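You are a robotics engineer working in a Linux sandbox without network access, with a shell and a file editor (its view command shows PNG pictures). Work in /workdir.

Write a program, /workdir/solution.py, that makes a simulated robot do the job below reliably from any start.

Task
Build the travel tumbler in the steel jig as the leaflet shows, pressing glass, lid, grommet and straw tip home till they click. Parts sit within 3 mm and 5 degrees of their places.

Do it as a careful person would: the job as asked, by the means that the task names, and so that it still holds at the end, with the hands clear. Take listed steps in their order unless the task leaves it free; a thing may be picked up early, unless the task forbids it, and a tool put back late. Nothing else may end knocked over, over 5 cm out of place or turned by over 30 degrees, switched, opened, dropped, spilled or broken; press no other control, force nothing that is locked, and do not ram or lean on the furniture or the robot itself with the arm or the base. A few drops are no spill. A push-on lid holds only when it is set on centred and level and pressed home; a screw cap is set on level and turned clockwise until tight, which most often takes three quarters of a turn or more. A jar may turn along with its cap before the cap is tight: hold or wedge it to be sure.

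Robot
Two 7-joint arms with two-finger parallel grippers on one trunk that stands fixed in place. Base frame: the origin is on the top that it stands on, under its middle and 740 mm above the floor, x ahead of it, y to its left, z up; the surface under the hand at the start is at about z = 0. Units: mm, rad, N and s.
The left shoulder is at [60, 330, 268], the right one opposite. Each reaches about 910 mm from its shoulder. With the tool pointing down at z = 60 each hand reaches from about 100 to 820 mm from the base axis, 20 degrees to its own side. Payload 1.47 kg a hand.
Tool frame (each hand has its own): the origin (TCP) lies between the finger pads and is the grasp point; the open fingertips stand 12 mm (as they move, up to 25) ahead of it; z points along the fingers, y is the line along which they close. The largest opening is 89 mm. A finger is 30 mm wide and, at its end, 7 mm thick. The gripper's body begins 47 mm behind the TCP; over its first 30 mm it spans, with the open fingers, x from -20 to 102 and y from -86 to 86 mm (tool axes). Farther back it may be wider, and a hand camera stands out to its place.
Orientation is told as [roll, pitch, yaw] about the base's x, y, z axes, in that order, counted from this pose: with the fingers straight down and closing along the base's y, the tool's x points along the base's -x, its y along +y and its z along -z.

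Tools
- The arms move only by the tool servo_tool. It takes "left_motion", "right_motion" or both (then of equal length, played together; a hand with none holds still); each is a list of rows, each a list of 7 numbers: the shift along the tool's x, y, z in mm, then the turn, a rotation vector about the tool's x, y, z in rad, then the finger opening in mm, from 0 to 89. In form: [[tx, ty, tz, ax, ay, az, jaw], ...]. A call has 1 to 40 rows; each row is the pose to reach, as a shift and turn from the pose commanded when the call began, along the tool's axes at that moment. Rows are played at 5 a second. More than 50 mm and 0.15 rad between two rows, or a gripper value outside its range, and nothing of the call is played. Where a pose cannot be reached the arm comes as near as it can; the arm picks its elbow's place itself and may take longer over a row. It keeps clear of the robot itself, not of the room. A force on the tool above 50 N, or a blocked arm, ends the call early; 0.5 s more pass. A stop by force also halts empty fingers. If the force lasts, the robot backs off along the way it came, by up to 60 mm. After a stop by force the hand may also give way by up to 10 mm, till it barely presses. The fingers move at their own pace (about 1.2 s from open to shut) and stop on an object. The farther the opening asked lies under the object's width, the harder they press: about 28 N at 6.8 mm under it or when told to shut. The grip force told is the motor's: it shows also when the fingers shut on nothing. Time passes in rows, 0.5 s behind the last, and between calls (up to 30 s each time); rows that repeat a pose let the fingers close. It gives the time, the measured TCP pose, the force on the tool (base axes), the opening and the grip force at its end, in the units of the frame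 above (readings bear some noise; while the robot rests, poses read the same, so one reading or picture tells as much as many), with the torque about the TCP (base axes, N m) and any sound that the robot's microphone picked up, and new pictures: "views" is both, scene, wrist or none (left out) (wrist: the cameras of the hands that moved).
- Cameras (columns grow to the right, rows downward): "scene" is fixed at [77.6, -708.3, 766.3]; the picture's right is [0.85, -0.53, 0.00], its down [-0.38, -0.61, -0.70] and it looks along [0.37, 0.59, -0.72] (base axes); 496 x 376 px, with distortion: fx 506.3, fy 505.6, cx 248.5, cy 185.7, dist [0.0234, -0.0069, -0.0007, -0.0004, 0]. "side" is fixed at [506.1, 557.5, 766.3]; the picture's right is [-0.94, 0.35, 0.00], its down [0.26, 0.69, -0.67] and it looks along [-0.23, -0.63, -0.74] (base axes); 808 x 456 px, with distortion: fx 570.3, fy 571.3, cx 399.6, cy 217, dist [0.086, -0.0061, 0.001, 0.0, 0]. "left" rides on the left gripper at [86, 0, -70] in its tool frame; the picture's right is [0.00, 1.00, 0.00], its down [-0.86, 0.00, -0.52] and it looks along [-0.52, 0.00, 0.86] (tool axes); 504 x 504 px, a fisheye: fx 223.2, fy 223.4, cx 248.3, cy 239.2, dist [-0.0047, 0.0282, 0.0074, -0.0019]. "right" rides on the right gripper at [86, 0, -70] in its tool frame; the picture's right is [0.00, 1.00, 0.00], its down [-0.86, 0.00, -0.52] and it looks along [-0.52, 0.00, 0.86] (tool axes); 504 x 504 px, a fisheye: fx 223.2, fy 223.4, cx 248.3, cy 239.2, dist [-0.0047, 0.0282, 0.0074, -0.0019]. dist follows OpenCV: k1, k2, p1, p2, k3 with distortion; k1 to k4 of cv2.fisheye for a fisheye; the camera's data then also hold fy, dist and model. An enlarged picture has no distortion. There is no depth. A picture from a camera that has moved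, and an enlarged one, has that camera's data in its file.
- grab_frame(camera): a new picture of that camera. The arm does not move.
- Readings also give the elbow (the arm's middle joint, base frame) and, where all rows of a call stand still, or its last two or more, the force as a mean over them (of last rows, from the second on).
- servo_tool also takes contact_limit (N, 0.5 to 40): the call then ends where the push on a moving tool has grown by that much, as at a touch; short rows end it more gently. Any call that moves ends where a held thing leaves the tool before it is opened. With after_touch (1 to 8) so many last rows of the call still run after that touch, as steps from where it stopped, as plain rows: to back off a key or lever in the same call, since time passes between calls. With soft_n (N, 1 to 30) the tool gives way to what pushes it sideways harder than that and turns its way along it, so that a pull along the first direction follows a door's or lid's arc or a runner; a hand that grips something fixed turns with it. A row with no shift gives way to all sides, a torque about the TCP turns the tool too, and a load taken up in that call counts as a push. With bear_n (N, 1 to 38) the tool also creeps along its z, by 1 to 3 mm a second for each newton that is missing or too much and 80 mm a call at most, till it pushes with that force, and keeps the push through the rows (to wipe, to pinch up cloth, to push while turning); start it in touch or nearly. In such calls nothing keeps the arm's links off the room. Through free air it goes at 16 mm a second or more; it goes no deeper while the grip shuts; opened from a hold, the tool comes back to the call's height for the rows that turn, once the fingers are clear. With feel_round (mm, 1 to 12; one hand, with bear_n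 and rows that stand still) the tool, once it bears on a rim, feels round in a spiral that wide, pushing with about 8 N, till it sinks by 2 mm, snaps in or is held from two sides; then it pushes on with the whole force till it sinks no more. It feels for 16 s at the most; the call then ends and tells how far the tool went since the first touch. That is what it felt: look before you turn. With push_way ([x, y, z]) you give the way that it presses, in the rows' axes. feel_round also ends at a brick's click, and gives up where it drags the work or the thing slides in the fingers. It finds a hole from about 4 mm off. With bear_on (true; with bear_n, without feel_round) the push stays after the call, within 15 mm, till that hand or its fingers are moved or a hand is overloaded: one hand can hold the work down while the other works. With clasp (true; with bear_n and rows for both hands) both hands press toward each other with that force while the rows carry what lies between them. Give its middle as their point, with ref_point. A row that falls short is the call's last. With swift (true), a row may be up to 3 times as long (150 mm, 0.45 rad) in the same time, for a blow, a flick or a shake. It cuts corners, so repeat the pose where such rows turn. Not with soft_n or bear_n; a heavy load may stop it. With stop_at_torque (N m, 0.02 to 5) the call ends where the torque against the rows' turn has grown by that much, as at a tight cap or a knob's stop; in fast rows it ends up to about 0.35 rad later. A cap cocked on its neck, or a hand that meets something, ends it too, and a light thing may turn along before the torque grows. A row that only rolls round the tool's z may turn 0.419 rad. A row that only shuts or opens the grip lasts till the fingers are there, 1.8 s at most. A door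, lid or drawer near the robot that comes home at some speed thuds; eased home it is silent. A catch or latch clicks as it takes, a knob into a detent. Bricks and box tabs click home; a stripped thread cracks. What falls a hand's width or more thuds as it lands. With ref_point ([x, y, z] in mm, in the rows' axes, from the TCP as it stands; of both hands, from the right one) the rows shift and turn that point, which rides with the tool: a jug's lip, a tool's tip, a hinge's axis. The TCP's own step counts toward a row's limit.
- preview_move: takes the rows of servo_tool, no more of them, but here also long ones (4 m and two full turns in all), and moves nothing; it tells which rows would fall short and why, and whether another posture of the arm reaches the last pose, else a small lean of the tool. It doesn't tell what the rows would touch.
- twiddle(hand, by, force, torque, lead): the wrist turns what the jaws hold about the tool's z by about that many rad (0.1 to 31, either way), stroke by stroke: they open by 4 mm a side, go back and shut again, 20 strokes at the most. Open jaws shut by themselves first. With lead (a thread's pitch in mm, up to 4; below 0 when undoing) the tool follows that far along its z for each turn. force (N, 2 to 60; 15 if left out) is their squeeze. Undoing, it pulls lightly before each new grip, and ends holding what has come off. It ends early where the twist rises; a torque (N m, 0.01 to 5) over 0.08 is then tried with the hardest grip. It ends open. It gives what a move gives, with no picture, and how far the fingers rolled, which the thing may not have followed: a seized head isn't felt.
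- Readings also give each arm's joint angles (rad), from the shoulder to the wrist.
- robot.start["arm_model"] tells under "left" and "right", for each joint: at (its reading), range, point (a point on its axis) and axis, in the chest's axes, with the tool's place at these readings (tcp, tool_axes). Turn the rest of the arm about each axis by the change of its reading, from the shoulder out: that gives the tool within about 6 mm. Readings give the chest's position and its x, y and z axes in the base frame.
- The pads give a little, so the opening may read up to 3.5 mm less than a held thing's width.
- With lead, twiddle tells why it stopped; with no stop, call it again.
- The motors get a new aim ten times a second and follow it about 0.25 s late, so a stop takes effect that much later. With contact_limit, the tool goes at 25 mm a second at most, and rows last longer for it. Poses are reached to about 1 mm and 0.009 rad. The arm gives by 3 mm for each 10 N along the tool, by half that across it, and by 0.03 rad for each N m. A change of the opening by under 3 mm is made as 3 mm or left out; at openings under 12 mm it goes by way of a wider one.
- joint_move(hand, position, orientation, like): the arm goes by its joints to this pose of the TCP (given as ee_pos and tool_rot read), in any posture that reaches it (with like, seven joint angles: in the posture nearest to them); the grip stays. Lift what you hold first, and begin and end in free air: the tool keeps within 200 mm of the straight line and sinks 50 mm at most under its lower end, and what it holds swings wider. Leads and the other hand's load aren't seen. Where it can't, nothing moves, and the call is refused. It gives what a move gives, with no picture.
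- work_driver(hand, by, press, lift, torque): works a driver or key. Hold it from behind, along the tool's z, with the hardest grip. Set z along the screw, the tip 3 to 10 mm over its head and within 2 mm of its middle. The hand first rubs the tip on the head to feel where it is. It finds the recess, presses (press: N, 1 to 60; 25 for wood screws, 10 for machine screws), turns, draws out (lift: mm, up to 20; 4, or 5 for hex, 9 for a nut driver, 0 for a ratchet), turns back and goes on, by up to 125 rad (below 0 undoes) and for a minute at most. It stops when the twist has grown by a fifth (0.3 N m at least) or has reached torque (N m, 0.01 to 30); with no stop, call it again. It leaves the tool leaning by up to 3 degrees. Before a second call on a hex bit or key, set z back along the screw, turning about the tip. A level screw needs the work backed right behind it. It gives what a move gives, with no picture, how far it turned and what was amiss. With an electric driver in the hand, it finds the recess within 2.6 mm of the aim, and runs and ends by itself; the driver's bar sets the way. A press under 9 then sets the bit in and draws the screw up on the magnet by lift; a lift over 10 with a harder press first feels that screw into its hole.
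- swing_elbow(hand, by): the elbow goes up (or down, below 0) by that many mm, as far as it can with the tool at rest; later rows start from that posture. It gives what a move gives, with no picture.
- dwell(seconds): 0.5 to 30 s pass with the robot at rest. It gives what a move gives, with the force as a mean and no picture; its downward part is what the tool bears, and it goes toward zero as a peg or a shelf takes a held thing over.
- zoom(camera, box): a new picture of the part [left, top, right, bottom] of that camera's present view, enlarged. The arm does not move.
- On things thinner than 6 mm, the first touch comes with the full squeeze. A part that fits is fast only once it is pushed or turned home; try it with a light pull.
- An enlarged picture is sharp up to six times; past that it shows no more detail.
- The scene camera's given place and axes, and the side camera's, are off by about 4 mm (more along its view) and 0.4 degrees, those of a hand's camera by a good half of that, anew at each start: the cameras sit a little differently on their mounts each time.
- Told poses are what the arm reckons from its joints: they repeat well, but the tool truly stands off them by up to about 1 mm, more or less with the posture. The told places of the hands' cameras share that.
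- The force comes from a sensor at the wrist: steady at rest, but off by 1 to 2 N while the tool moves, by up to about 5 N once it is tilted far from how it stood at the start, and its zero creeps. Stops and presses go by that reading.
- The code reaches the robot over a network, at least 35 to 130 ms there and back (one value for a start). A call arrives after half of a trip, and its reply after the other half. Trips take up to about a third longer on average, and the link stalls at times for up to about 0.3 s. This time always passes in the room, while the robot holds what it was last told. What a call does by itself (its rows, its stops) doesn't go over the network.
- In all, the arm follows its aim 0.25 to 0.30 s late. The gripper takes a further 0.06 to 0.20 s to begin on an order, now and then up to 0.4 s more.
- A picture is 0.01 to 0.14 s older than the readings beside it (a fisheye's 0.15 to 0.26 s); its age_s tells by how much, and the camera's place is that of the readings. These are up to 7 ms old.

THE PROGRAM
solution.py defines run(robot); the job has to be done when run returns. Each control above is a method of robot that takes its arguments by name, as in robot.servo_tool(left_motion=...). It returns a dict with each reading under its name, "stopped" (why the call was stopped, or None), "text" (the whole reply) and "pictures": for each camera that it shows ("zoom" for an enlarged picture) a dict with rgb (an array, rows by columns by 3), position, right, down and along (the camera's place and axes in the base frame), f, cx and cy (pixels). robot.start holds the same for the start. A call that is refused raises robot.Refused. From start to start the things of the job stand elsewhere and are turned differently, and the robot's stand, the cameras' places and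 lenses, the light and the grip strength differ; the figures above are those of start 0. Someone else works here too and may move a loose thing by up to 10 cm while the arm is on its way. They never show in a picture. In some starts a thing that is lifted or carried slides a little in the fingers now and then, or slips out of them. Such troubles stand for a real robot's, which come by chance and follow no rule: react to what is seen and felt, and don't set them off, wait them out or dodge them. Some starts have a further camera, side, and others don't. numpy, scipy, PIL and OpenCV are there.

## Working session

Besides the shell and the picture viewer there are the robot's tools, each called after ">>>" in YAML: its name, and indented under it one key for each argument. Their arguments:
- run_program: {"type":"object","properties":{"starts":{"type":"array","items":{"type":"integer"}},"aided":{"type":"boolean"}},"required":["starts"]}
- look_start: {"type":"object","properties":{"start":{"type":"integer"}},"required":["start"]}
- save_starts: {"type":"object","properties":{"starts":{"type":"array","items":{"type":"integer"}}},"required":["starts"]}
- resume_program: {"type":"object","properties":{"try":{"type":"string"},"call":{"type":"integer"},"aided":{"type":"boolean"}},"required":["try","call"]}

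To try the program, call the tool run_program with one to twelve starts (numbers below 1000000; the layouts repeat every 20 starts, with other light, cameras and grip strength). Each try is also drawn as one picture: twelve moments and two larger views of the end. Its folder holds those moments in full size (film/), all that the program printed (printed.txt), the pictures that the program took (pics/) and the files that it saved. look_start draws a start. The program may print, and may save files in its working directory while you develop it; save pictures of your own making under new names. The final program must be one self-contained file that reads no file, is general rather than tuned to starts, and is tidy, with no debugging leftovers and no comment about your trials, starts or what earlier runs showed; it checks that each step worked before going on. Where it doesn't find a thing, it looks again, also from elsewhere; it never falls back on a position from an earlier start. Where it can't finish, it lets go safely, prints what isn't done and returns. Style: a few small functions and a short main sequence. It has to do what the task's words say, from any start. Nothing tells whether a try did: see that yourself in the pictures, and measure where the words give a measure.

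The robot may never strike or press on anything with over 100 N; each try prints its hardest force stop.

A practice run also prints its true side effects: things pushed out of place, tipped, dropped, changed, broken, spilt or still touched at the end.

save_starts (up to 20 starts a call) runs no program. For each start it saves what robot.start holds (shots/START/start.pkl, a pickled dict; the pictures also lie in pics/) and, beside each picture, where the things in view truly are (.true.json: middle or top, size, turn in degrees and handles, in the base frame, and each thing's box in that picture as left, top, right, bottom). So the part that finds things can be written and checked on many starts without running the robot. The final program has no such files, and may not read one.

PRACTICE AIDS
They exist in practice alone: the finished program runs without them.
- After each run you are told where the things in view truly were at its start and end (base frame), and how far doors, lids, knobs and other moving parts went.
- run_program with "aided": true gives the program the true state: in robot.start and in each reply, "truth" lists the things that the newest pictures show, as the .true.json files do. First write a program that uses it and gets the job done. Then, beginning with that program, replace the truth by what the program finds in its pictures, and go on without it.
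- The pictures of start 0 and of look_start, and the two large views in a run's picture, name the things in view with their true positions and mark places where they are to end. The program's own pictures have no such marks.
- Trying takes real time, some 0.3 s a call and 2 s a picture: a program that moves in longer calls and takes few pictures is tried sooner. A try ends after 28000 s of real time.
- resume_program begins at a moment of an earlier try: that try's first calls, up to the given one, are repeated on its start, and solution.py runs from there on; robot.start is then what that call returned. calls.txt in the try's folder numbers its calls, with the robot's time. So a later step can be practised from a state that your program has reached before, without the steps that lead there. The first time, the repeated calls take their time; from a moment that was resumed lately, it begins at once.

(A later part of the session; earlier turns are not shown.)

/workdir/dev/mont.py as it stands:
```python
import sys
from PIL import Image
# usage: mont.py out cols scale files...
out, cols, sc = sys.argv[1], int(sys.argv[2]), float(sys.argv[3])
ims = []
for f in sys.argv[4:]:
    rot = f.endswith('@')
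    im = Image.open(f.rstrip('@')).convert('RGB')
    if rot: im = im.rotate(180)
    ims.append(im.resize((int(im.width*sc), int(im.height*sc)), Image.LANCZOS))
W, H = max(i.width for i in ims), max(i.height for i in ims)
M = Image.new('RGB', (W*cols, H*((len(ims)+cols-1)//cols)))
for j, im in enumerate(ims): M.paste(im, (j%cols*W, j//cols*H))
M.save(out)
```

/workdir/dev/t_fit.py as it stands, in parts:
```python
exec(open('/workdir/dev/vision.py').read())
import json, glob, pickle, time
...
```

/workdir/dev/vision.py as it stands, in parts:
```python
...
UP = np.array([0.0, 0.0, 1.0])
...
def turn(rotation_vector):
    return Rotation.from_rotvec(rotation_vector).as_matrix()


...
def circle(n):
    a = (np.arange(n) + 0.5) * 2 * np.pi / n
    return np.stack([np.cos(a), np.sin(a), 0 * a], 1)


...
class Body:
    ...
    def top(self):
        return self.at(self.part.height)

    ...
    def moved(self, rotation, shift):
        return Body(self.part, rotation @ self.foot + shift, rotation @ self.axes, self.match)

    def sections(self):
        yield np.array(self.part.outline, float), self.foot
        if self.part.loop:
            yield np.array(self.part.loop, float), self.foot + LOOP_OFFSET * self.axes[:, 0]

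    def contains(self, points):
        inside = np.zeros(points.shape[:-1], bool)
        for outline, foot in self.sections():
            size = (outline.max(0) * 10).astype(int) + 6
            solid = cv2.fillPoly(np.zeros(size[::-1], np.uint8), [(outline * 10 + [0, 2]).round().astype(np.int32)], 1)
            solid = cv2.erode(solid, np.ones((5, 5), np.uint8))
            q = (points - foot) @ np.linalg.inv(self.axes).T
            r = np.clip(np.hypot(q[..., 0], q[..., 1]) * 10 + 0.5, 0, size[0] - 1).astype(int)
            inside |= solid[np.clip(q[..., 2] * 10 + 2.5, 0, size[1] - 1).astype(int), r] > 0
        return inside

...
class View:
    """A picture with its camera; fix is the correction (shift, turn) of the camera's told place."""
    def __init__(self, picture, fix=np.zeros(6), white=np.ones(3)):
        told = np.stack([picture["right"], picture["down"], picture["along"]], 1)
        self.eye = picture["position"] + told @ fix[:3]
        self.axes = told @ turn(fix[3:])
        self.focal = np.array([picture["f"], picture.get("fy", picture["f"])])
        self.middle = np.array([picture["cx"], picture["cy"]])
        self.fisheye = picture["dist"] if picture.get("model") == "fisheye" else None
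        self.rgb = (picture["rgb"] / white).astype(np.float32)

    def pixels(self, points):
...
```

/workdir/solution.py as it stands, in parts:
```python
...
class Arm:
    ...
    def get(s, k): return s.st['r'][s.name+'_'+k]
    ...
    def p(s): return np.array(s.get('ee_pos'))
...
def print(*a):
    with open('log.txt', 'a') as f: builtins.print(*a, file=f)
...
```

View /workdir/tmp/a.png

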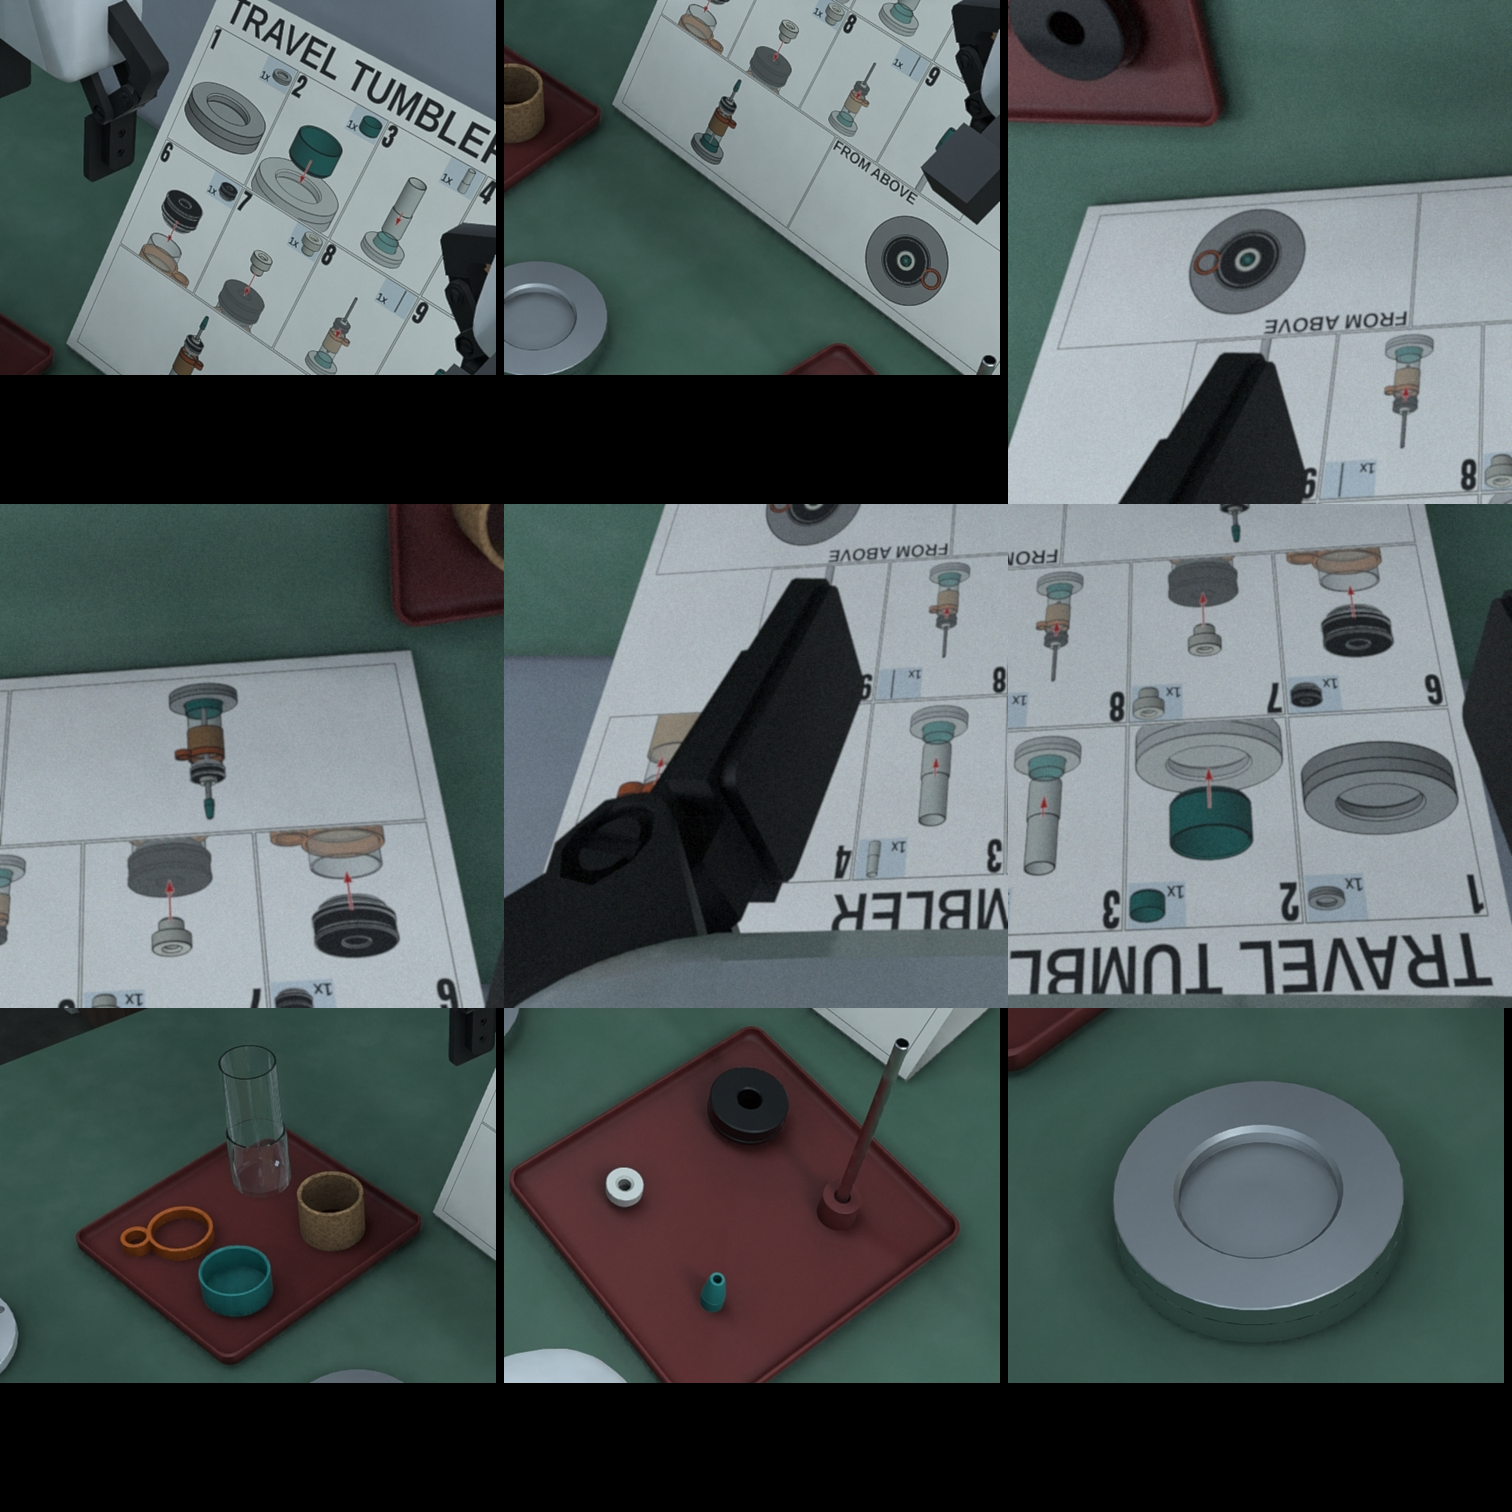

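```bash
cd /workdir && cat > dev/motion.py <<'E'


class Trouble(Exception):
    """A step did not work."""


class Slipped(Trouble):
    """The part has left the fingers."""


def wrapped(angle):
    return (angle + np.pi) % (2 * np.pi) - np.pi


def bearing(v):
    return np.arctan2(v[1], v[0])


def rotation_vector(rotation):
    return Rotation.from_matrix(rotation).as_rotvec()


def pointing_down(yaw, lean=0.0):
    return turn(yaw * UP) @ turn([0, lean, 0]) @ np.diag([-1.0, 1.0, -1.0])


def fingertips(gap):
    """How far the fingertips stand ahead of the grasp point."""
    return np.interp(gap, [0, 8, 25, 48, 58, 70, 89], [24.5, 25.2, 25.2, 23.3, 21.6, 18.6, 12.4])


@dataclass(frozen=True)
class Pose:
    place: np.ndarray
    axes: np.ndarray

    @property
    def yaw(self):
        return bearing(self.axes[:, 1]) - np.pi / 2

    def shifted(self, shift):
        return Pose(self.place + shift, self.axes)

    def at_height(self, z):
        return self.shifted((z - self.place[2]) * UP)

    def to_base(self, body):
        return body.moved(self.axes, self.place)

    def to_tool(self, body):
        return body.moved(self.axes.T, -self.axes.T @ self.place)


@dataclass(frozen=True)
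class Fingers:
    """The two fingers, as things that hide edges from the hand's camera."""
    pose: Pose
    gap: float

    def contains(self, points):
        x, y, z = np.moveaxis((points - self.pose.place) @ self.pose.axes, -1, 0)
        outside, back = np.abs(y) - self.gap / 2, fingertips(self.gap) - z
        return (np.abs(x) < 16.5) & (back > -1.5) & (outside > -1.2) & (outside < 9 + 0.35 * back)


class Link:
    """The robot, its newest readings, and the clicks heard so far."""

    def __init__(self, robot):
        self.robot, self.readings = robot, robot.start
        self.snaps = self.pops = 0

    def servo(self, **order):
        self.readings = self.robot.servo_tool(**order)
        heard = " ".join(line for line in self.readings["text"].splitlines() if line.startswith("heard"))
        self.snaps += heard.count("snap")
        self.pops += heard.count("pop")
        return self.readings["stopped"]


class Hand:
    """One arm with its gripper and camera."""

    def __init__(self, link, name, side):
        self.link, self.name, self.side = link, name, side
        self.shoulder = np.array([60.0, 330.0 * side, 268.0])
        self.easy_yaw = side * np.pi / 2
        self.aim, self.jaw = self.pose, 89.0
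        self.held = None
        self.fix = np.zeros(6)
        self.first_picture, self.first_pose = link.readings["pictures"][name], self.pose
        housing = np.median(self.first_picture["rgb"][420:470, 170:330], axis=(0, 1))
        self.white = housing / housing.mean()

    def reading(self, what):
        return np.array(self.link.readings[f"{self.name}_{what}"], float)

    @property
    def pose(self):
        turned = Rotation.from_euler("xyz", self.reading("tool_rot")).as_matrix()
        return Pose(self.reading("ee_pos"), turned @ pointing_down(0))

    @property
    def force(self):
        return self.reading("ft_force")

    @property
    def gap(self):
        return float(self.reading("finger_gap"))

    def play(self, poses, **options):
        """Plays poses as rows; tells whether the hand touched something on its way."""
        back = self.aim.axes.T
        rows = [[*back @ (p.place - self.aim.place), *rotation_vector(back @ p.axes), self.jaw] for p in poses]
        stopped = self.link.servo(**{f"{self.name}_motion": np.array(rows).tolist()}, **options)
        pose, self.aim = self.pose, poses[-1]
        if stopped or np.abs(self.force).max() < 3:
            unloaded = pose.place - self.force * [0.15, 0.15, 0.3] * bool(stopped)
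            trust = 1 if stopped or np.linalg.norm(unloaded - self.aim.place) > 1.5 else 0.5
            astray = np.linalg.norm(rotation_vector(self.aim.axes.T @ pose.axes)) > 0.016
            self.aim = Pose(self.aim.place + trust * (unloaded - self.aim.place), pose.axes if astray else self.aim.axes)
        if stopped and self.held and "left the" in stopped:
            raise Slipped(f"the {self.held.part.name} slipped out of the fingers")
        return bool(stopped)

    def unwound(self, pose, twist=np.pi):
        """A pose's yaw, in the turn that is nearest to twist from the arm's own direction."""
        usual = bearing(pose.place - self.shoulder) + twist
        return usual + wrapped(pose.yaw - usual)

    def way(self, start, goal, shares):
        """Poses between two, turning the way round that the wrist's range allows."""
        yaws = self.unwound(start, np.pi + self.side * self.reading("joint angles")[6]), self.unwound(goal)
        tilts = [rotation_vector(pointing_down(p.yaw).T @ p.axes) for p in (start, goal)]
        return [Pose(start.place + s * (goal.place - start.place),
                     pointing_down(yaws[0] + s * (yaws[1] - yaws[0])) @ turn(tilts[0] + s * (tilts[1] - tilts[0])))
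                for s in shares]

    def move(self, goal, step=35.0, **options):
        """Goes straight to a pose; tells whether a touch stopped it."""
        coarse = self.way(self.aim, goal, np.linspace(0, 1, 9))
        swing = sum(np.linalg.norm(rotation_vector(a.axes.T @ b.axes)) for a, b in zip(coarse, coarse[1:]))
        n = int(max(np.linalg.norm(goal.place - self.aim.place) / step, swing / 0.13)) + 1
        poses = self.way(self.aim, goal, np.arange(1, n + 1) / n) + [goal]
        calls = np.array_split(poses, max(int(swing / 2.8), len(poses) // 40) + 1)
        return any(self.play(list(rows), **options) for rows in calls)

    def go(self, goal, step=35.0):
        if self.move(goal, step) or np.linalg.norm(self.pose.place - goal.place) > 8:
            raise Trouble(f"the {self.name} arm did not get where it was sent")

    def feel(self, goal, step=3.0, limit=3.0):
        return self.move(goal, step, contact_limit=limit)

    def nudge(self, shift):
        return self.play([self.aim.shifted(shift)] * 2)

    def set_jaw(self, opening):
        self.jaw = float(np.clip(opening, 0, 89))
        self.play([self.aim] * 3)

    def camera(self):
        """The hand camera's data for the pose that the hand now has."""
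        rotation = self.pose.axes @ self.first_pose.axes.T
        data = dict(self.first_picture)
        data.update({key: rotation @ data[key] for key in ("right", "down", "along")})
        data["position"] = self.pose.place + rotation @ (data["position"] - self.first_pose.place)
        return data

    def wide_view(self):
        return View(self.link.robot.grab_frame(camera=self.name)["pictures"][self.name], self.fix, self.white)

    def close_view(self, *bodies, margin=7.0):
        """An enlarged picture of the bodies."""
        wide = View(self.camera(), self.fix)
        uv = wide.pixels(np.vstack([body.hull(margin) for body in bodies]))
        low, high = uv.min(0), uv.max(0)
        size = np.array(wide.rgb.shape[1::-1])
        half = np.clip((high - low).max() / 2, size[0] / 12, size[0] / 3)
        middle = np.clip((low + high) / 2, half, size - half)
        box = np.r_[middle - half, middle + half].astype(int).tolist()
        return View(self.link.robot.zoom(camera=self.name, box=box)["pictures"]["zoom"], self.fix, self.white)
E
python - <<'E'
import re
s=open('/workdir/dev/vision.py').read()
s=s.replace('''    def contains(self, points):
        inside = np.zeros(points.shape[:-1], bool)''','''    def hull(self, margin=0.0):
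        """Points on circles round its foot and its top."""
        return np.vstack([foot + (circle(12) * (outline[:, 0].max() + margin) + z * UP) @ self.axes.T
                          for outline, foot in self.sections() for z in (-margin, self.part.height + margin)])

    def contains(self, points):
        inside = np.zeros(points.shape[:-1], bool)''')
s=s.replace('''        self.rgb = (picture["rgb"] / white).astype(np.float32)''','''        self.rgb = (picture["rgb"] / white).astype(np.float32)
        self.told = np.array(picture["position"]), told''')
open('/workdir/dev/vision.py','w').write(s)
E
cat > dev/p8.py <<'E'

import pickle
def run(robot):
    link = Link(robot)
    hands = Hand(link, "left", 1), Hand(link, "right", -1)
    out = {'white': [h.white for h in hands], 'pics': [], 'truth': {}}
    def look(h):
        r = robot.grab_frame(camera=h.name); out['pics'].append((h.name, r['pictures'][h.name], h.pose.place))
        out['truth'].update({t['name']: t for t in r.get('truth', [])})
    def post(h, x, y): return Pose(np.array([x, h.side*y, 340.]), pointing_down(h.easy_yaw))
    for h in hands:
        h.go(h.aim.at_height(max(340, h.aim.place[2])))
    for h in sorted(hands, key=lambda h: -h.side*h.aim.place[1]):
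        h.go(post(h, 380, 300))
    for h in hands:
        look(h); h.go(post(h, 290, 100)); look(h); h.go(post(h, 380, 300))
    pickle.dump(out, open('look.pkl', 'wb'))
E
cat dev/vision.py dev/motion.py dev/p8.py > solution.py; python -c "import solution"; python - <<'E'
import pickle
for s in range(20):
    r=pickle.load(open(f'/workdir/shots/{s}/start.pkl','rb')); print(s, r['left_ee_pos'], r['right_ee_pos'], r['left_joint angles'][6], r['right_joint angles'][6], r['chest position'])
print(r.keys()); print({k:type(v) for k,v in r['pictures']['left'].items()})
E
```

```text
0 [462.1, -24.7, 310.6] [478.3, -438.5, 326.8] -2.4 2.758 [-0.3, -0.1, 268.0]
1 [384.3, 74.4, 339.0] [397.4, -237.2, 288.7] -2.466 -2.407 [-0.0, 0.0, 267.9]
2 [378.7, 97.9, 320.8] [380.4, -262.3, 338.2] -2.461 -2.428 [0.1, -0.1, 267.9]
3 [404.5, 225.3, 283.5] [362.7, -147.2, 355.3] -2.728 -2.442 [-0.1, 0.1, 267.9]
4 [462.0, -17.2, 289.6] [355.0, -533.3, 320.1] -2.403 2.419 [0.2, -0.2, 268.0]
5 [382.6, 82.7, 326.4] [390.8, -248.3, 277.2] -2.471 -2.41 [-0.2, 0.0, 268.2]
6 [381.5, 89.4, 366.7] [328.8, -212.6, 356.9] -2.491 -2.409 [0.1, 0.0, 268.0]
7 [376.9, 106.8, 352.5] [385.1, -256.4, 307.1] -2.515 -2.419 [-0.1, -0.1, 267.9]
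8 [388.2, -51.1, 281.4] [407.7, -494.4, 268.2] -2.276 2.471 [0.0, 0.0, 268.1]
9 [384.4, -73.1, 325.9] [349.3, -542.1, 316.8] -2.243 2.414 [0.1, 0.0, 268.0]
10 [383.5, 81.3, 341.4] [374.7, -272.5, 363.3] -2.498 -2.433 [-0.0, 0.0, 267.9]
11 [444.9, 126.8, 266.0] [410.3, -214.0, 285.5] -2.627 -2.414 [0.1, -0.1, 267.9]
12 [389.0, 39.9, 293.4] [372.5, -274.7, 333.3] -2.436 -2.431 [-0.2, 0.1, 268.0]
13 [387.9, 56.3, 331.9] [404.8, -223.7, 271.6] -2.461 -2.407 [0.2, 0.0, 268.3]
14 [356.8, 161.6, 324.9] [364.6, -141.9, 311.7] -2.47 -2.403 [0.0, -0.1, 268.0]
15 [377.6, 102.9, 316.0] [420.4, -275.1, 370.9] -2.461 -2.414 [-0.1, -0.0, 267.9]
16 [444.4, 129.2, 274.0] [347.3, -181.3, 334.9] -2.616 -2.414 [-0.0, 0.1, 267.8]
17 [461.7, -34.4, 243.9] [388.0, -458.8, 295.2] -2.37 2.517 [0.1, -0.3, 268.0]
18 [385.3, 69.5, 333.9] [377.5, -267.8, 316.2] -2.463 -2.426 [0.1, -0.2, 267.9]
19 [383.5, 81.2, 283.6] [332.5, -207.1, 348.1] -2.471 -2.407 [-0.0, -0.1, 268.1]
dict_keys(['stopped', 'text', 'time_s', 'left_ee_pos', 'left_tool_rot', 'left_ft_force', 'left_torque', 'left_finger_gap', 'left_grip_force', 'left_joint angles', 'left_elbow', 'right_ee_pos', 'right_tool_rot', 'right_ft_force', 'right_torque', 'right_finger_gap', 'right_grip_force', 'right_joint angles', 'right_elbow', 'chest position', 'chest axes', 'pictures', 'arm_model'])
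{'position': <class 'numpy.ndarray'>, 'right': <class 'numpy.ndarray'>, 'down': <class 'numpy.ndarray'>, 'along': <class 'numpy.ndarray'>, 'f': <class 'float'>, 'cx': <class 'float'>, 'cy': <class 'float'>, 'fy': <class 'float'>, 'dist': <class 'numpy.ndarray'>, 'model': <class 'str'>, 'age_s': <class 'float'>, 'rgb': <class 'numpy.ndarray'>}
```

>>> run_program:
  starts: [0,1,2,3,4,5,6,7,8,9]
  aided: true

```text
start 0: the program ran to its end; ended at 24 s after 13 calls; force stops 0; side effects: none; picture: runs/013_start0/film.png
truly, at the start (base frame, mm): steel jig middle [343.0, -47.0, 11.0], turned 84.0 degrees; silicone boot middle [262.0, 152.0, 19.0], turned 71.0 degrees; cork band middle [366.0, 116.0, 26.0], turned 71.0 degrees; carry ring middle [292.0, 239.0, 11.0], turned 131.0 degrees; long steel straw middle [385.0, -354.0, 103.0], turned 88.0 degrees; slim tumbler glass middle [396.0, 205.0, 70.0], turned 71.0 degrees; tumbler lid middle [388.0, -262.0, 19.0], turned 88.0 degrees; straw grommet middle [278.0, -259.0, 15.0], turned 88.0 degrees; straw tip middle [276.0, -351.0, 21.0], turned 88.0 degrees; tumbler leaflet middle [590.0, -89.0, 133.0], turned -90.0 degrees; tea towel middle [490.0, -599.0, 23.0], its own corners [[623.0, -512.0, 22.0], [606.0, -596.0, 1.0], [393.0, -636.0, 1.0], [514.0, -572.0, 45.0]], 24% lying open; red lid tray middle [332.0, -308.0, 15.0], turned -92.0 degrees; red body tray middle [329.0, 178.0, 7.0], turned -109.0 degrees
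truly, at the end (base frame, mm): steel jig middle [343.0, -47.0, 11.0], turned 84.0 degrees; silicone boot middle [262.0, 152.0, 19.0], turned 71.0 degrees; cork band middle [366.0, 116.0, 26.0], turned 71.0 degrees; carry ring middle [292.0, 239.0, 11.0], turned 131.0 degrees; long steel straw middle [385.0, -354.0, 103.0], turned 88.0 degrees; slim tumbler glass middle [396.0, 205.0, 70.0], turned 71.0 degrees; tumbler lid middle [388.0, -262.0, 19.0], turned 88.0 degrees; straw grommet middle [278.0, -259.0, 15.0], turned 88.0 degrees; straw tip middle [276.0, -351.0, 21.0], turned 88.0 degrees; red lid tray middle [332.0, -308.0, 15.0], turned -92.0 degrees; red body tray middle [329.0, 178.0, 7.0], turned -109.0 degrees; tumbler leaflet middle [590.0, -89.0, 133.0], turned -90.0 degrees; tea towel middle [490.0, -599.0, 23.0], its own corners [[623.0, -512.0, 22.0], [606.0, -596.0, 1.0], [393.0, -636.0, 1.0], [514.0, -572.0, 45.0]], 24% lying open

start 1: the program ran to its end; ended at 19 s after 12 calls; force stops 0; side effects: none; picture: runs/013_start1/film.png
truly, at the start (base frame, mm): steel jig middle [200.0, 73.0, 11.0], turned 96.0 degrees; silicone boot middle [232.0, 242.0, 19.0], turned 91.0 degrees; cork band middle [342.0, 244.0, 26.0], turned 91.0 degrees; carry ring middle [230.0, 335.0, 11.0], turned 151.0 degrees; long steel straw middle [349.0, -251.0, 103.0], turned 91.0 degrees; slim tumbler glass middle [340.0, 338.0, 70.0], turned 91.0 degrees; tumbler lid middle [348.0, -159.0, 19.0], turned 91.0 degrees; straw grommet middle [238.0, -160.0, 15.0], turned 91.0 degrees; straw tip middle [239.0, -252.0, 21.0], turned 91.0 degrees; red lid tray middle [294.0, -207.0, 15.0], turned -89.0 degrees; tumbler leaflet middle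 [563.0, 52.0, 133.0], turned -91.0 degrees; tea towel middle [440.0, -499.0, 23.0], its own corners [[573.0, -412.0, 22.0], [556.0, -496.0, 1.0], [343.0, -536.0, 1.0], [464.0, -472.0, 45.0]], 24% lying open; red body tray middle [286.0, 290.0, 7.0], turned -89.0 degrees
truly, at the end (base frame, mm): steel jig middle [200.0, 73.0, 11.0], turned 96.0 degrees; silicone boot middle [232.0, 242.0, 19.0], turned 91.0 degrees; cork band middle [342.0, 244.0, 26.0], turned 91.0 degrees; carry ring middle [230.0, 335.0, 11.0], turned 151.0 degrees; long steel straw middle [349.0, -251.0, 103.0], turned 91.0 degrees; slim tumbler glass middle [340.0, 338.0, 70.0], turned 91.0 degrees; tumbler lid middle [348.0, -159.0, 19.0], turned 91.0 degrees; straw grommet middle [238.0, -160.0, 15.0], turned 91.0 degrees; straw tip middle [239.0, -252.0, 21.0], turned 91.0 degrees; red body tray middle [286.0, 290.0, 7.0], turned -89.0 degrees; red lid tray middle [294.0, -207.0, 15.0], turned -89.0 degrees; tea towel middle [440.0, -499.0, 23.0], its own corners [[573.0, -412.0, 22.0], [556.0, -496.0, 1.0], [343.0, -536.0, 1.0], [464.0, -472.0, 45.0]], 24% lying open; tumbler leaflet middle [563.0, 52.0, 133.0], turned -91.0 degrees

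start 2: the program ran to its end; ended at 18 s after 12 calls; force stops 0; side effects: none; picture: runs/013_start2/film.png
truly, at the start (base frame, mm): steel jig middle [278.0, 48.0, 11.0], turned -41.0 degrees; silicone boot middle [286.0, 234.0, 19.0], turned 100.0 degrees; cork band middle [394.0, 252.0, 26.0], turned 100.0 degrees; carry ring middle [270.0, 325.0, 11.0], turned 160.0 degrees; long steel straw middle [391.0, -249.0, 103.0], turned 88.0 degrees; slim tumbler glass middle [379.0, 345.0, 70.0], turned 100.0 degrees; tumbler lid middle [393.0, -157.0, 19.0], turned 88.0 degrees; straw grommet middle [283.0, -154.0, 15.0], turned 88.0 degrees; straw tip middle [281.0, -246.0, 21.0], turned 88.0 degrees; tumbler leaflet middle [591.0, 15.0, 133.0], turned -85.0 degrees; red lid tray middle [337.0, -202.0, 15.0], turned -92.0 degrees; red body tray middle [332.0, 289.0, 7.0], turned -80.0 degrees; tea towel middle [490.0, -499.0, 23.0], its own corners [[623.0, -412.0, 22.0], [606.0, -496.0, 1.0], [393.0, -536.0, 1.0], [514.0, -472.0, 45.0]], 24% lying open
truly, at the end (base frame, mm): steel jig middle [278.0, 48.0, 11.0], turned -41.0 degrees; silicone boot middle [286.0, 234.0, 19.0], turned 100.0 degrees; cork band middle [394.0, 252.0, 26.0], turned 100.0 degrees; carry ring middle [270.0, 325.0, 11.0], turned 160.0 degrees; long steel straw middle [391.0, -249.0, 103.0], turned 88.0 degrees; slim tumbler glass middle [379.0, 345.0, 70.0], turned 100.0 degrees; tumbler lid middle [393.0, -157.0, 19.0], turned 88.0 degrees; straw grommet middle [283.0, -154.0, 15.0], turned 88.0 degrees; straw tip middle [281.0, -246.0, 21.0], turned 88.0 degrees; red body tray middle [332.0, 289.0, 7.0], turned -80.0 degrees; red lid tray middle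 [337.0, -202.0, 15.0], turned -92.0 degrees; tea towel middle [490.0, -499.0, 23.0], its own corners [[623.0, -412.0, 22.0], [606.0, -496.0, 1.0], [393.0, -536.0, 1.0], [514.0, -472.0, 45.0]], 24% lying open; tumbler leaflet middle [591.0, 15.0, 133.0], turned -85.0 degrees

start 3: the program ran to its end; ended at 18 s after 12 calls; force stops 0; side effects: none; picture: runs/013_start3/film.png
truly, at the start (base frame, mm): steel jig middle [226.0, 146.0, 11.0], turned 136.0 degrees; silicone boot middle [232.0, 347.0, 19.0], turned 93.0 degrees; cork band middle [342.0, 352.0, 26.0], turned 93.0 degrees; carry ring middle [228.0, 439.0, 11.0], turned 153.0 degrees; long steel straw middle [357.0, -187.0, 103.0], turned 91.0 degrees; slim tumbler glass middle [337.0, 446.0, 70.0], turned 93.0 degrees; tumbler lid middle [356.0, -95.0, 19.0], turned 91.0 degrees; straw grommet middle [246.0, -96.0, 15.0], turned 91.0 degrees; straw tip middle [247.0, -188.0, 21.0], turned 91.0 degrees; tumbler leaflet middle [548.0, 171.0, 133.0], turned -95.0 degrees; red body tray middle [285.0, 396.0, 7.0], turned -87.0 degrees; red lid tray middle [302.0, -142.0, 15.0], turned -89.0 degrees; tea towel middle [440.0, -399.0, 23.0], its own corners [[573.0, -312.0, 22.0], [556.0, -396.0, 1.0], [343.0, -436.0, 1.0], [463.0, -372.0, 45.0]], 24% lying open
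truly, at the end (base frame, mm): steel jig middle [226.0, 146.0, 11.0], turned 136.0 degrees; silicone boot middle [232.0, 347.0, 19.0], turned 93.0 degrees; cork band middle [342.0, 352.0, 26.0], turned 93.0 degrees; carry ring middle [228.0, 439.0, 11.0], turned 153.0 degrees; long steel straw middle [357.0, -187.0, 103.0], turned 91.0 degrees; slim tumbler glass middle [337.0, 446.0, 70.0], turned 93.0 degrees; tumbler lid middle [356.0, -95.0, 19.0], turned 91.0 degrees; straw grommet middle [246.0, -96.0, 15.0], turned 91.0 degrees; straw tip middle [247.0, -188.0, 21.0], turned 91.0 degrees; tumbler leaflet middle [548.0, 171.0, 133.0], turned -95.0 degrees; tea towel middle [440.0, -399.0, 23.0], its own corners [[573.0, -312.0, 22.0], [556.0, -396.0, 1.0], [343.0, -436.0, 1.0], [463.0, -372.0, 45.0]], 24% lying open; red body tray middle [285.0, 396.0, 7.0], turned -87.0 degrees; red lid tray middle [302.0, -142.0, 15.0], turned -89.0 degrees

start 4: the program ran to its end; ended at 24 s after 13 calls; force stops 0; side effects: none; picture: runs/013_start4/film.png
truly, at the start (base frame, mm): steel jig middle [286.0, -123.0, 11.0], turned -170.0 degrees; silicone boot middle [288.0, 133.0, 19.0], turned 84.0 degrees; cork band middle [397.0, 122.0, 26.0], turned 84.0 degrees; carry ring middle [297.0, 226.0, 11.0], turned 144.0 degrees; long steel straw middle [406.0, -378.0, 103.0], turned 91.0 degrees; slim tumbler glass middle [407.0, 215.0, 70.0], turned 84.0 degrees; tumbler lid middle [405.0, -286.0, 19.0], turned 91.0 degrees; straw grommet middle [295.0, -287.0, 15.0], turned 91.0 degrees; straw tip middle [296.0, -379.0, 21.0], turned 91.0 degrees; tumbler leaflet middle [605.0, -32.0, 133.0], turned -88.0 degrees; tea towel middle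 [490.0, -599.0, 23.0], its own corners [[623.0, -512.0, 22.0], [606.0, -596.0, 1.0], [393.0, -636.0, 1.0], [514.0, -572.0, 45.0]], 24% lying open; red body tray middle [347.0, 174.0, 7.0], turned -96.0 degrees; red lid tray middle [351.0, -334.0, 15.0], turned -89.0 degrees
truly, at the end (base frame, mm): steel jig middle [286.0, -123.0, 11.0], turned -170.0 degrees; silicone boot middle [288.0, 133.0, 19.0], turned 84.0 degrees; cork band middle [397.0, 122.0, 26.0], turned 84.0 degrees; carry ring middle [297.0, 226.0, 11.0], turned 144.0 degrees; long steel straw middle [406.0, -378.0, 103.0], turned 91.0 degrees; slim tumbler glass middle [407.0, 215.0, 70.0], turned 84.0 degrees; tumbler lid middle [405.0, -286.0, 19.0], turned 91.0 degrees; straw grommet middle [295.0, -287.0, 15.0], turned 91.0 degrees; straw tip middle [296.0, -379.0, 21.0], turned 91.0 degrees; red lid tray middle [351.0, -334.0, 15.0], turned -89.0 degrees; red body tray middle [347.0, 174.0, 7.0], turned -96.0 degrees; tumbler leaflet middle [605.0, -32.0, 133.0], turned -88.0 degrees; tea towel middle [490.0, -599.0, 23.0], its own corners [[623.0, -512.0, 22.0], [606.0, -596.0, 1.0], [393.0, -636.0, 1.0], [514.0, -572.0, 45.0]], 24% lying open

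start 5: the program ran to its end; ended at 19 s after 12 calls; force stops 0; side effects: none; picture: runs/013_start5/film.png
truly, at the start (base frame, mm): steel jig middle [362.0, 47.0, 11.0], turned -152.0 degrees; silicone boot middle [290.0, 215.0, 19.0], turned 85.0 degrees; cork band middle [400.0, 206.0, 26.0], turned 85.0 degrees; carry ring middle [298.0, 307.0, 11.0], turned 145.0 degrees; long steel straw middle [391.0, -257.0, 103.0], turned 87.0 degrees; slim tumbler glass middle [407.0, 300.0, 70.0], turned 85.0 degrees; tumbler lid middle [395.0, -165.0, 19.0], turned 87.0 degrees; straw grommet middle [285.0, -160.0, 15.0], turned 87.0 degrees; straw tip middle [281.0, -252.0, 21.0], turned 87.0 degrees; red lid tray middle [338.0, -210.0, 15.0], turned -93.0 degrees; tumbler leaflet middle [592.0, 63.0, 133.0], turned -90.0 degrees; red body tray middle [349.0, 257.0, 7.0], turned -95.0 degrees; tea towel middle [490.0, -499.0, 23.0], its own corners [[623.0, -412.0, 22.0], [606.0, -496.0, 1.0], [393.0, -536.0, 1.0], [514.0, -472.0, 45.0]], 24% lying open
truly, at the end (base frame, mm): steel jig middle [362.0, 47.0, 11.0], turned -152.0 degrees; silicone boot middle [290.0, 215.0, 19.0], turned 85.0 degrees; cork band middle [400.0, 206.0, 26.0], turned 85.0 degrees; carry ring middle [298.0, 307.0, 11.0], turned 145.0 degrees; long steel straw middle [391.0, -257.0, 103.0], turned 87.0 degrees; slim tumbler glass middle [407.0, 300.0, 70.0], turned 85.0 degrees; tumbler lid middle [395.0, -165.0, 19.0], turned 87.0 degrees; straw grommet middle [285.0, -160.0, 15.0], turned 87.0 degrees; straw tip middle [281.0, -252.0, 21.0], turned 87.0 degrees; red body tray middle [349.0, 257.0, 7.0], turned -95.0 degrees; red lid tray middle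 [338.0, -210.0, 15.0], turned -93.0 degrees; tea towel middle [490.0, -499.0, 23.0], its own corners [[623.0, -412.0, 22.0], [606.0, -496.0, 1.0], [393.0, -536.0, 1.0], [514.0, -472.0, 45.0]], 24% lying open; tumbler leaflet middle [592.0, 63.0, 133.0], turned -90.0 degrees

start 6: the program ran to its end; ended at 18 s after 12 calls; force stops 0; side effects: none; picture: runs/013_start6/film.png
truly, at the start (base frame, mm): steel jig middle [293.0, 4.0, 11.0], turned -14.0 degrees; silicone boot middle [278.0, 231.0, 19.0], turned 91.0 degrees; cork band middle [388.0, 233.0, 26.0], turned 91.0 degrees; carry ring middle [277.0, 324.0, 11.0], turned 151.0 degrees; long steel straw middle [398.0, -266.0, 103.0], turned 94.0 degrees; slim tumbler glass middle [387.0, 327.0, 70.0], turned 91.0 degrees; tumbler lid middle [392.0, -174.0, 19.0], turned 94.0 degrees; straw grommet middle [282.0, -181.0, 15.0], turned 94.0 degrees; straw tip middle [288.0, -273.0, 21.0], turned 94.0 degrees; red lid tray middle [340.0, -224.0, 15.0], turned -86.0 degrees; tumbler leaflet middle [587.0, -4.0, 133.0], turned -92.0 degrees; red body tray middle [332.0, 279.0, 7.0], turned -89.0 degrees
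truly, at the end (base frame, mm): steel jig middle [293.0, 4.0, 11.0], turned -14.0 degrees; silicone boot middle [278.0, 231.0, 19.0], turned 91.0 degrees; cork band middle [388.0, 233.0, 26.0], turned 91.0 degrees; carry ring middle [277.0, 324.0, 11.0], turned 151.0 degrees; long steel straw middle [398.0, -266.0, 103.0], turned 94.0 degrees; slim tumbler glass middle [387.0, 327.0, 70.0], turned 91.0 degrees; tumbler lid middle [392.0, -174.0, 19.0], turned 94.0 degrees; straw grommet middle [282.0, -181.0, 15.0], turned 94.0 degrees; straw tip middle [288.0, -273.0, 21.0], turned 94.0 degrees; red body tray middle [332.0, 279.0, 7.0], turned -89.0 degrees; red lid tray middle [340.0, -224.0, 15.0], turned -86.0 degrees; tea towel middle [490.0, -499.0, 23.0], its own corners [[623.0, -412.0, 22.0], [606.0, -496.0, 1.0], [393.0, -536.0, 1.0], [514.0, -472.0, 45.0]], 24% lying open; tumbler leaflet middle [587.0, -4.0, 133.0], turned -92.0 degrees

start 7: the program ran to its end; ended at 18 s after 12 calls; force stops 0; side effects: none; picture: runs/013_start7/film.png
truly, at the start (base frame, mm): steel jig middle [243.0, 47.0, 11.0], turned -21.0 degrees; silicone boot middle [232.0, 219.0, 19.0], turned 84.0 degrees; cork band middle [341.0, 207.0, 26.0], turned 84.0 degrees; carry ring middle [242.0, 311.0, 11.0], turned 144.0 degrees; long steel straw middle [347.0, -241.0, 103.0], turned 90.0 degrees; slim tumbler glass middle [351.0, 300.0, 70.0], turned 84.0 degrees; tumbler lid middle [348.0, -149.0, 19.0], turned 90.0 degrees; straw grommet middle [238.0, -148.0, 15.0], turned 90.0 degrees; straw tip middle [237.0, -240.0, 21.0], turned 90.0 degrees; tumbler leaflet middle [550.0, 54.0, 133.0], turned -89.0 degrees; red lid tray middle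 [293.0, -195.0, 15.0], turned -90.0 degrees; tea towel middle [440.0, -499.0, 23.0], its own corners [[573.0, -412.0, 22.0], [556.0, -496.0, 1.0], [343.0, -536.0, 1.0], [464.0, -472.0, 45.0]], 24% lying open; red body tray middle [291.0, 259.0, 7.0], turned -96.0 degrees
truly, at the end (base frame, mm): steel jig middle [243.0, 47.0, 11.0], turned -21.0 degrees; silicone boot middle [232.0, 219.0, 19.0], turned 84.0 degrees; cork band middle [341.0, 207.0, 26.0], turned 84.0 degrees; carry ring middle [242.0, 311.0, 11.0], turned 144.0 degrees; long steel straw middle [347.0, -241.0, 103.0], turned 90.0 degrees; slim tumbler glass middle [351.0, 300.0, 70.0], turned 84.0 degrees; tumbler lid middle [348.0, -149.0, 19.0], turned 90.0 degrees; straw grommet middle [238.0, -148.0, 15.0], turned 90.0 degrees; straw tip middle [237.0, -240.0, 21.0], turned 90.0 degrees; red body tray middle [291.0, 259.0, 7.0], turned -96.0 degrees; red lid tray middle [293.0, -195.0, 15.0], turned -90.0 degrees; tea towel middle [440.0, -499.0, 23.0], its own corners [[573.0, -412.0, 22.0], [556.0, -496.0, 1.0], [343.0, -536.0, 1.0], [464.0, -472.0, 45.0]], 24% lying open; tumbler leaflet middle [550.0, 54.0, 133.0], turned -89.0 degrees

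start 8: the program ran to its end; ended at 25 s after 13 calls; force stops 0; side effects: none; picture: runs/013_start8/film.png
truly, at the start (base frame, mm): steel jig middle [310.0, -114.0, 11.0], turned -161.0 degrees; silicone boot middle [272.0, 130.0, 19.0], turned 80.0 degrees; cork band middle [381.0, 111.0, 26.0], turned 80.0 degrees; carry ring middle [288.0, 221.0, 11.0], turned 140.0 degrees; long steel straw middle [404.0, -357.0, 103.0], turned 99.0 degrees; slim tumbler glass middle [397.0, 204.0, 70.0], turned 80.0 degrees; tumbler lid middle [390.0, -266.0, 19.0], turned 99.0 degrees; straw grommet middle [281.0, -283.0, 15.0], turned 99.0 degrees; straw tip middle [296.0, -374.0, 21.0], turned 99.0 degrees; tea towel middle [490.0, -599.0, 23.0], its own corners [[623.0, -512.0, 22.0], [606.0, -596.0, 1.0], [393.0, -636.0, 1.0], [513.0, -572.0, 45.0]], 24% lying open; tumbler leaflet middle [611.0, -76.0, 133.0], turned -89.0 degrees; red lid tray middle [343.0, -321.0, 15.0], turned -81.0 degrees; red body tray middle [335.0, 167.0, 7.0], turned -100.0 degrees
truly, at the end (base frame, mm): steel jig middle [310.0, -114.0, 11.0], turned -161.0 degrees; silicone boot middle [272.0, 130.0, 19.0], turned 80.0 degrees; cork band middle [381.0, 111.0, 26.0], turned 80.0 degrees; carry ring middle [288.0, 221.0, 11.0], turned 140.0 degrees; long steel straw middle [404.0, -357.0, 103.0], turned 99.0 degrees; slim tumbler glass middle [397.0, 204.0, 70.0], turned 80.0 degrees; tumbler lid middle [390.0, -266.0, 19.0], turned 99.0 degrees; straw grommet middle [281.0, -283.0, 15.0], turned 99.0 degrees; straw tip middle [296.0, -374.0, 21.0], turned 99.0 degrees; red lid tray middle [343.0, -321.0, 15.0], turned -81.0 degrees; red body tray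 middle [335.0, 167.0, 7.0], turned -100.0 degrees; tumbler leaflet middle [611.0, -76.0, 133.0], turned -89.0 degrees; tea towel middle [490.0, -599.0, 23.0], its own corners [[623.0, -512.0, 22.0], [606.0, -596.0, 1.0], [393.0, -636.0, 1.0], [513.0, -572.0, 45.0]], 24% lying open

start 9: the program ran to its end; ended at 23 s after 13 calls; force stops 0; side effects: none; picture: runs/013_start9/film.png
truly, at the start (base frame, mm): steel jig middle [295.0, -93.0, 11.0], turned 87.0 degrees; silicone boot middle [247.0, 142.0, 19.0], turned 89.0 degrees; cork band middle [357.0, 139.0, 26.0], turned 89.0 degrees; carry ring middle [250.0, 235.0, 11.0], turned 149.0 degrees; long steel straw middle [357.0, -375.0, 103.0], turned 96.0 degrees; slim tumbler glass middle [360.0, 233.0, 70.0], turned 89.0 degrees; tumbler lid middle [348.0, -284.0, 19.0], turned 96.0 degrees; straw grommet middle [238.0, -295.0, 15.0], turned 96.0 degrees; straw tip middle [247.0, -386.0, 21.0], turned 96.0 degrees; tumbler leaflet middle [545.0, -111.0, 133.0], turned -88.0 degrees; tea towel middle [440.0, -599.0, 23.0], its own corners [[573.0, -512.0, 22.0], [556.0, -596.0, 1.0], [343.0, -636.0, 1.0], [464.0, -572.0, 45.0]], 24% lying open; red lid tray middle [298.0, -336.0, 15.0], turned -84.0 degrees; red body tray middle [304.0, 187.0, 7.0], turned -91.0 degrees
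truly, at the end (base frame, mm): steel jig middle [295.0, -93.0, 11.0], turned 87.0 degrees; silicone boot middle [247.0, 142.0, 19.0], turned 89.0 degrees; cork band middle [357.0, 139.0, 26.0], turned 89.0 degrees; carry ring middle [250.0, 235.0, 11.0], turned 149.0 degrees; long steel straw middle [357.0, -375.0, 103.0], turned 96.0 degrees; slim tumbler glass middle [360.0, 233.0, 70.0], turned 89.0 degrees; tumbler lid middle [348.0, -284.0, 19.0], turned 96.0 degrees; straw grommet middle [238.0, -295.0, 15.0], turned 96.0 degrees; straw tip middle [247.0, -386.0, 21.0], turned 96.0 degrees; red lid tray middle [298.0, -336.0, 15.0], turned -84.0 degrees; tumbler leaflet middle [545.0, -111.0, 133.0], turned -88.0 degrees; red body tray middle [304.0, 187.0, 7.0], turned -91.0 degrees; tea towel middle [440.0, -599.0, 23.0], its own corners [[573.0, -512.0, 22.0], [556.0, -596.0, 1.0], [343.0, -636.0, 1.0], [464.0, -572.0, 45.0]], 24% lying open
```

```bash
cd /workdir; ls runs/013_start3/pics; python dev/mont.py tmp/a.png 4 0.8 $(for s in 3 8; do ls runs/013_start$s/pics/0*[1-9]_{left,right}.png runs/013_start$s/pics/010_*.png 2>/dev/null; done)
```

```text
000_left.json
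000_left.png
000_right.json
000_right.png
000_scene.json
000_scene.png
000_side.json
000_side.png
006_left.json
006_left.png
009_left.json
009_left.png
011_right.json
011_right.png
013_right.json
013_right.png
```

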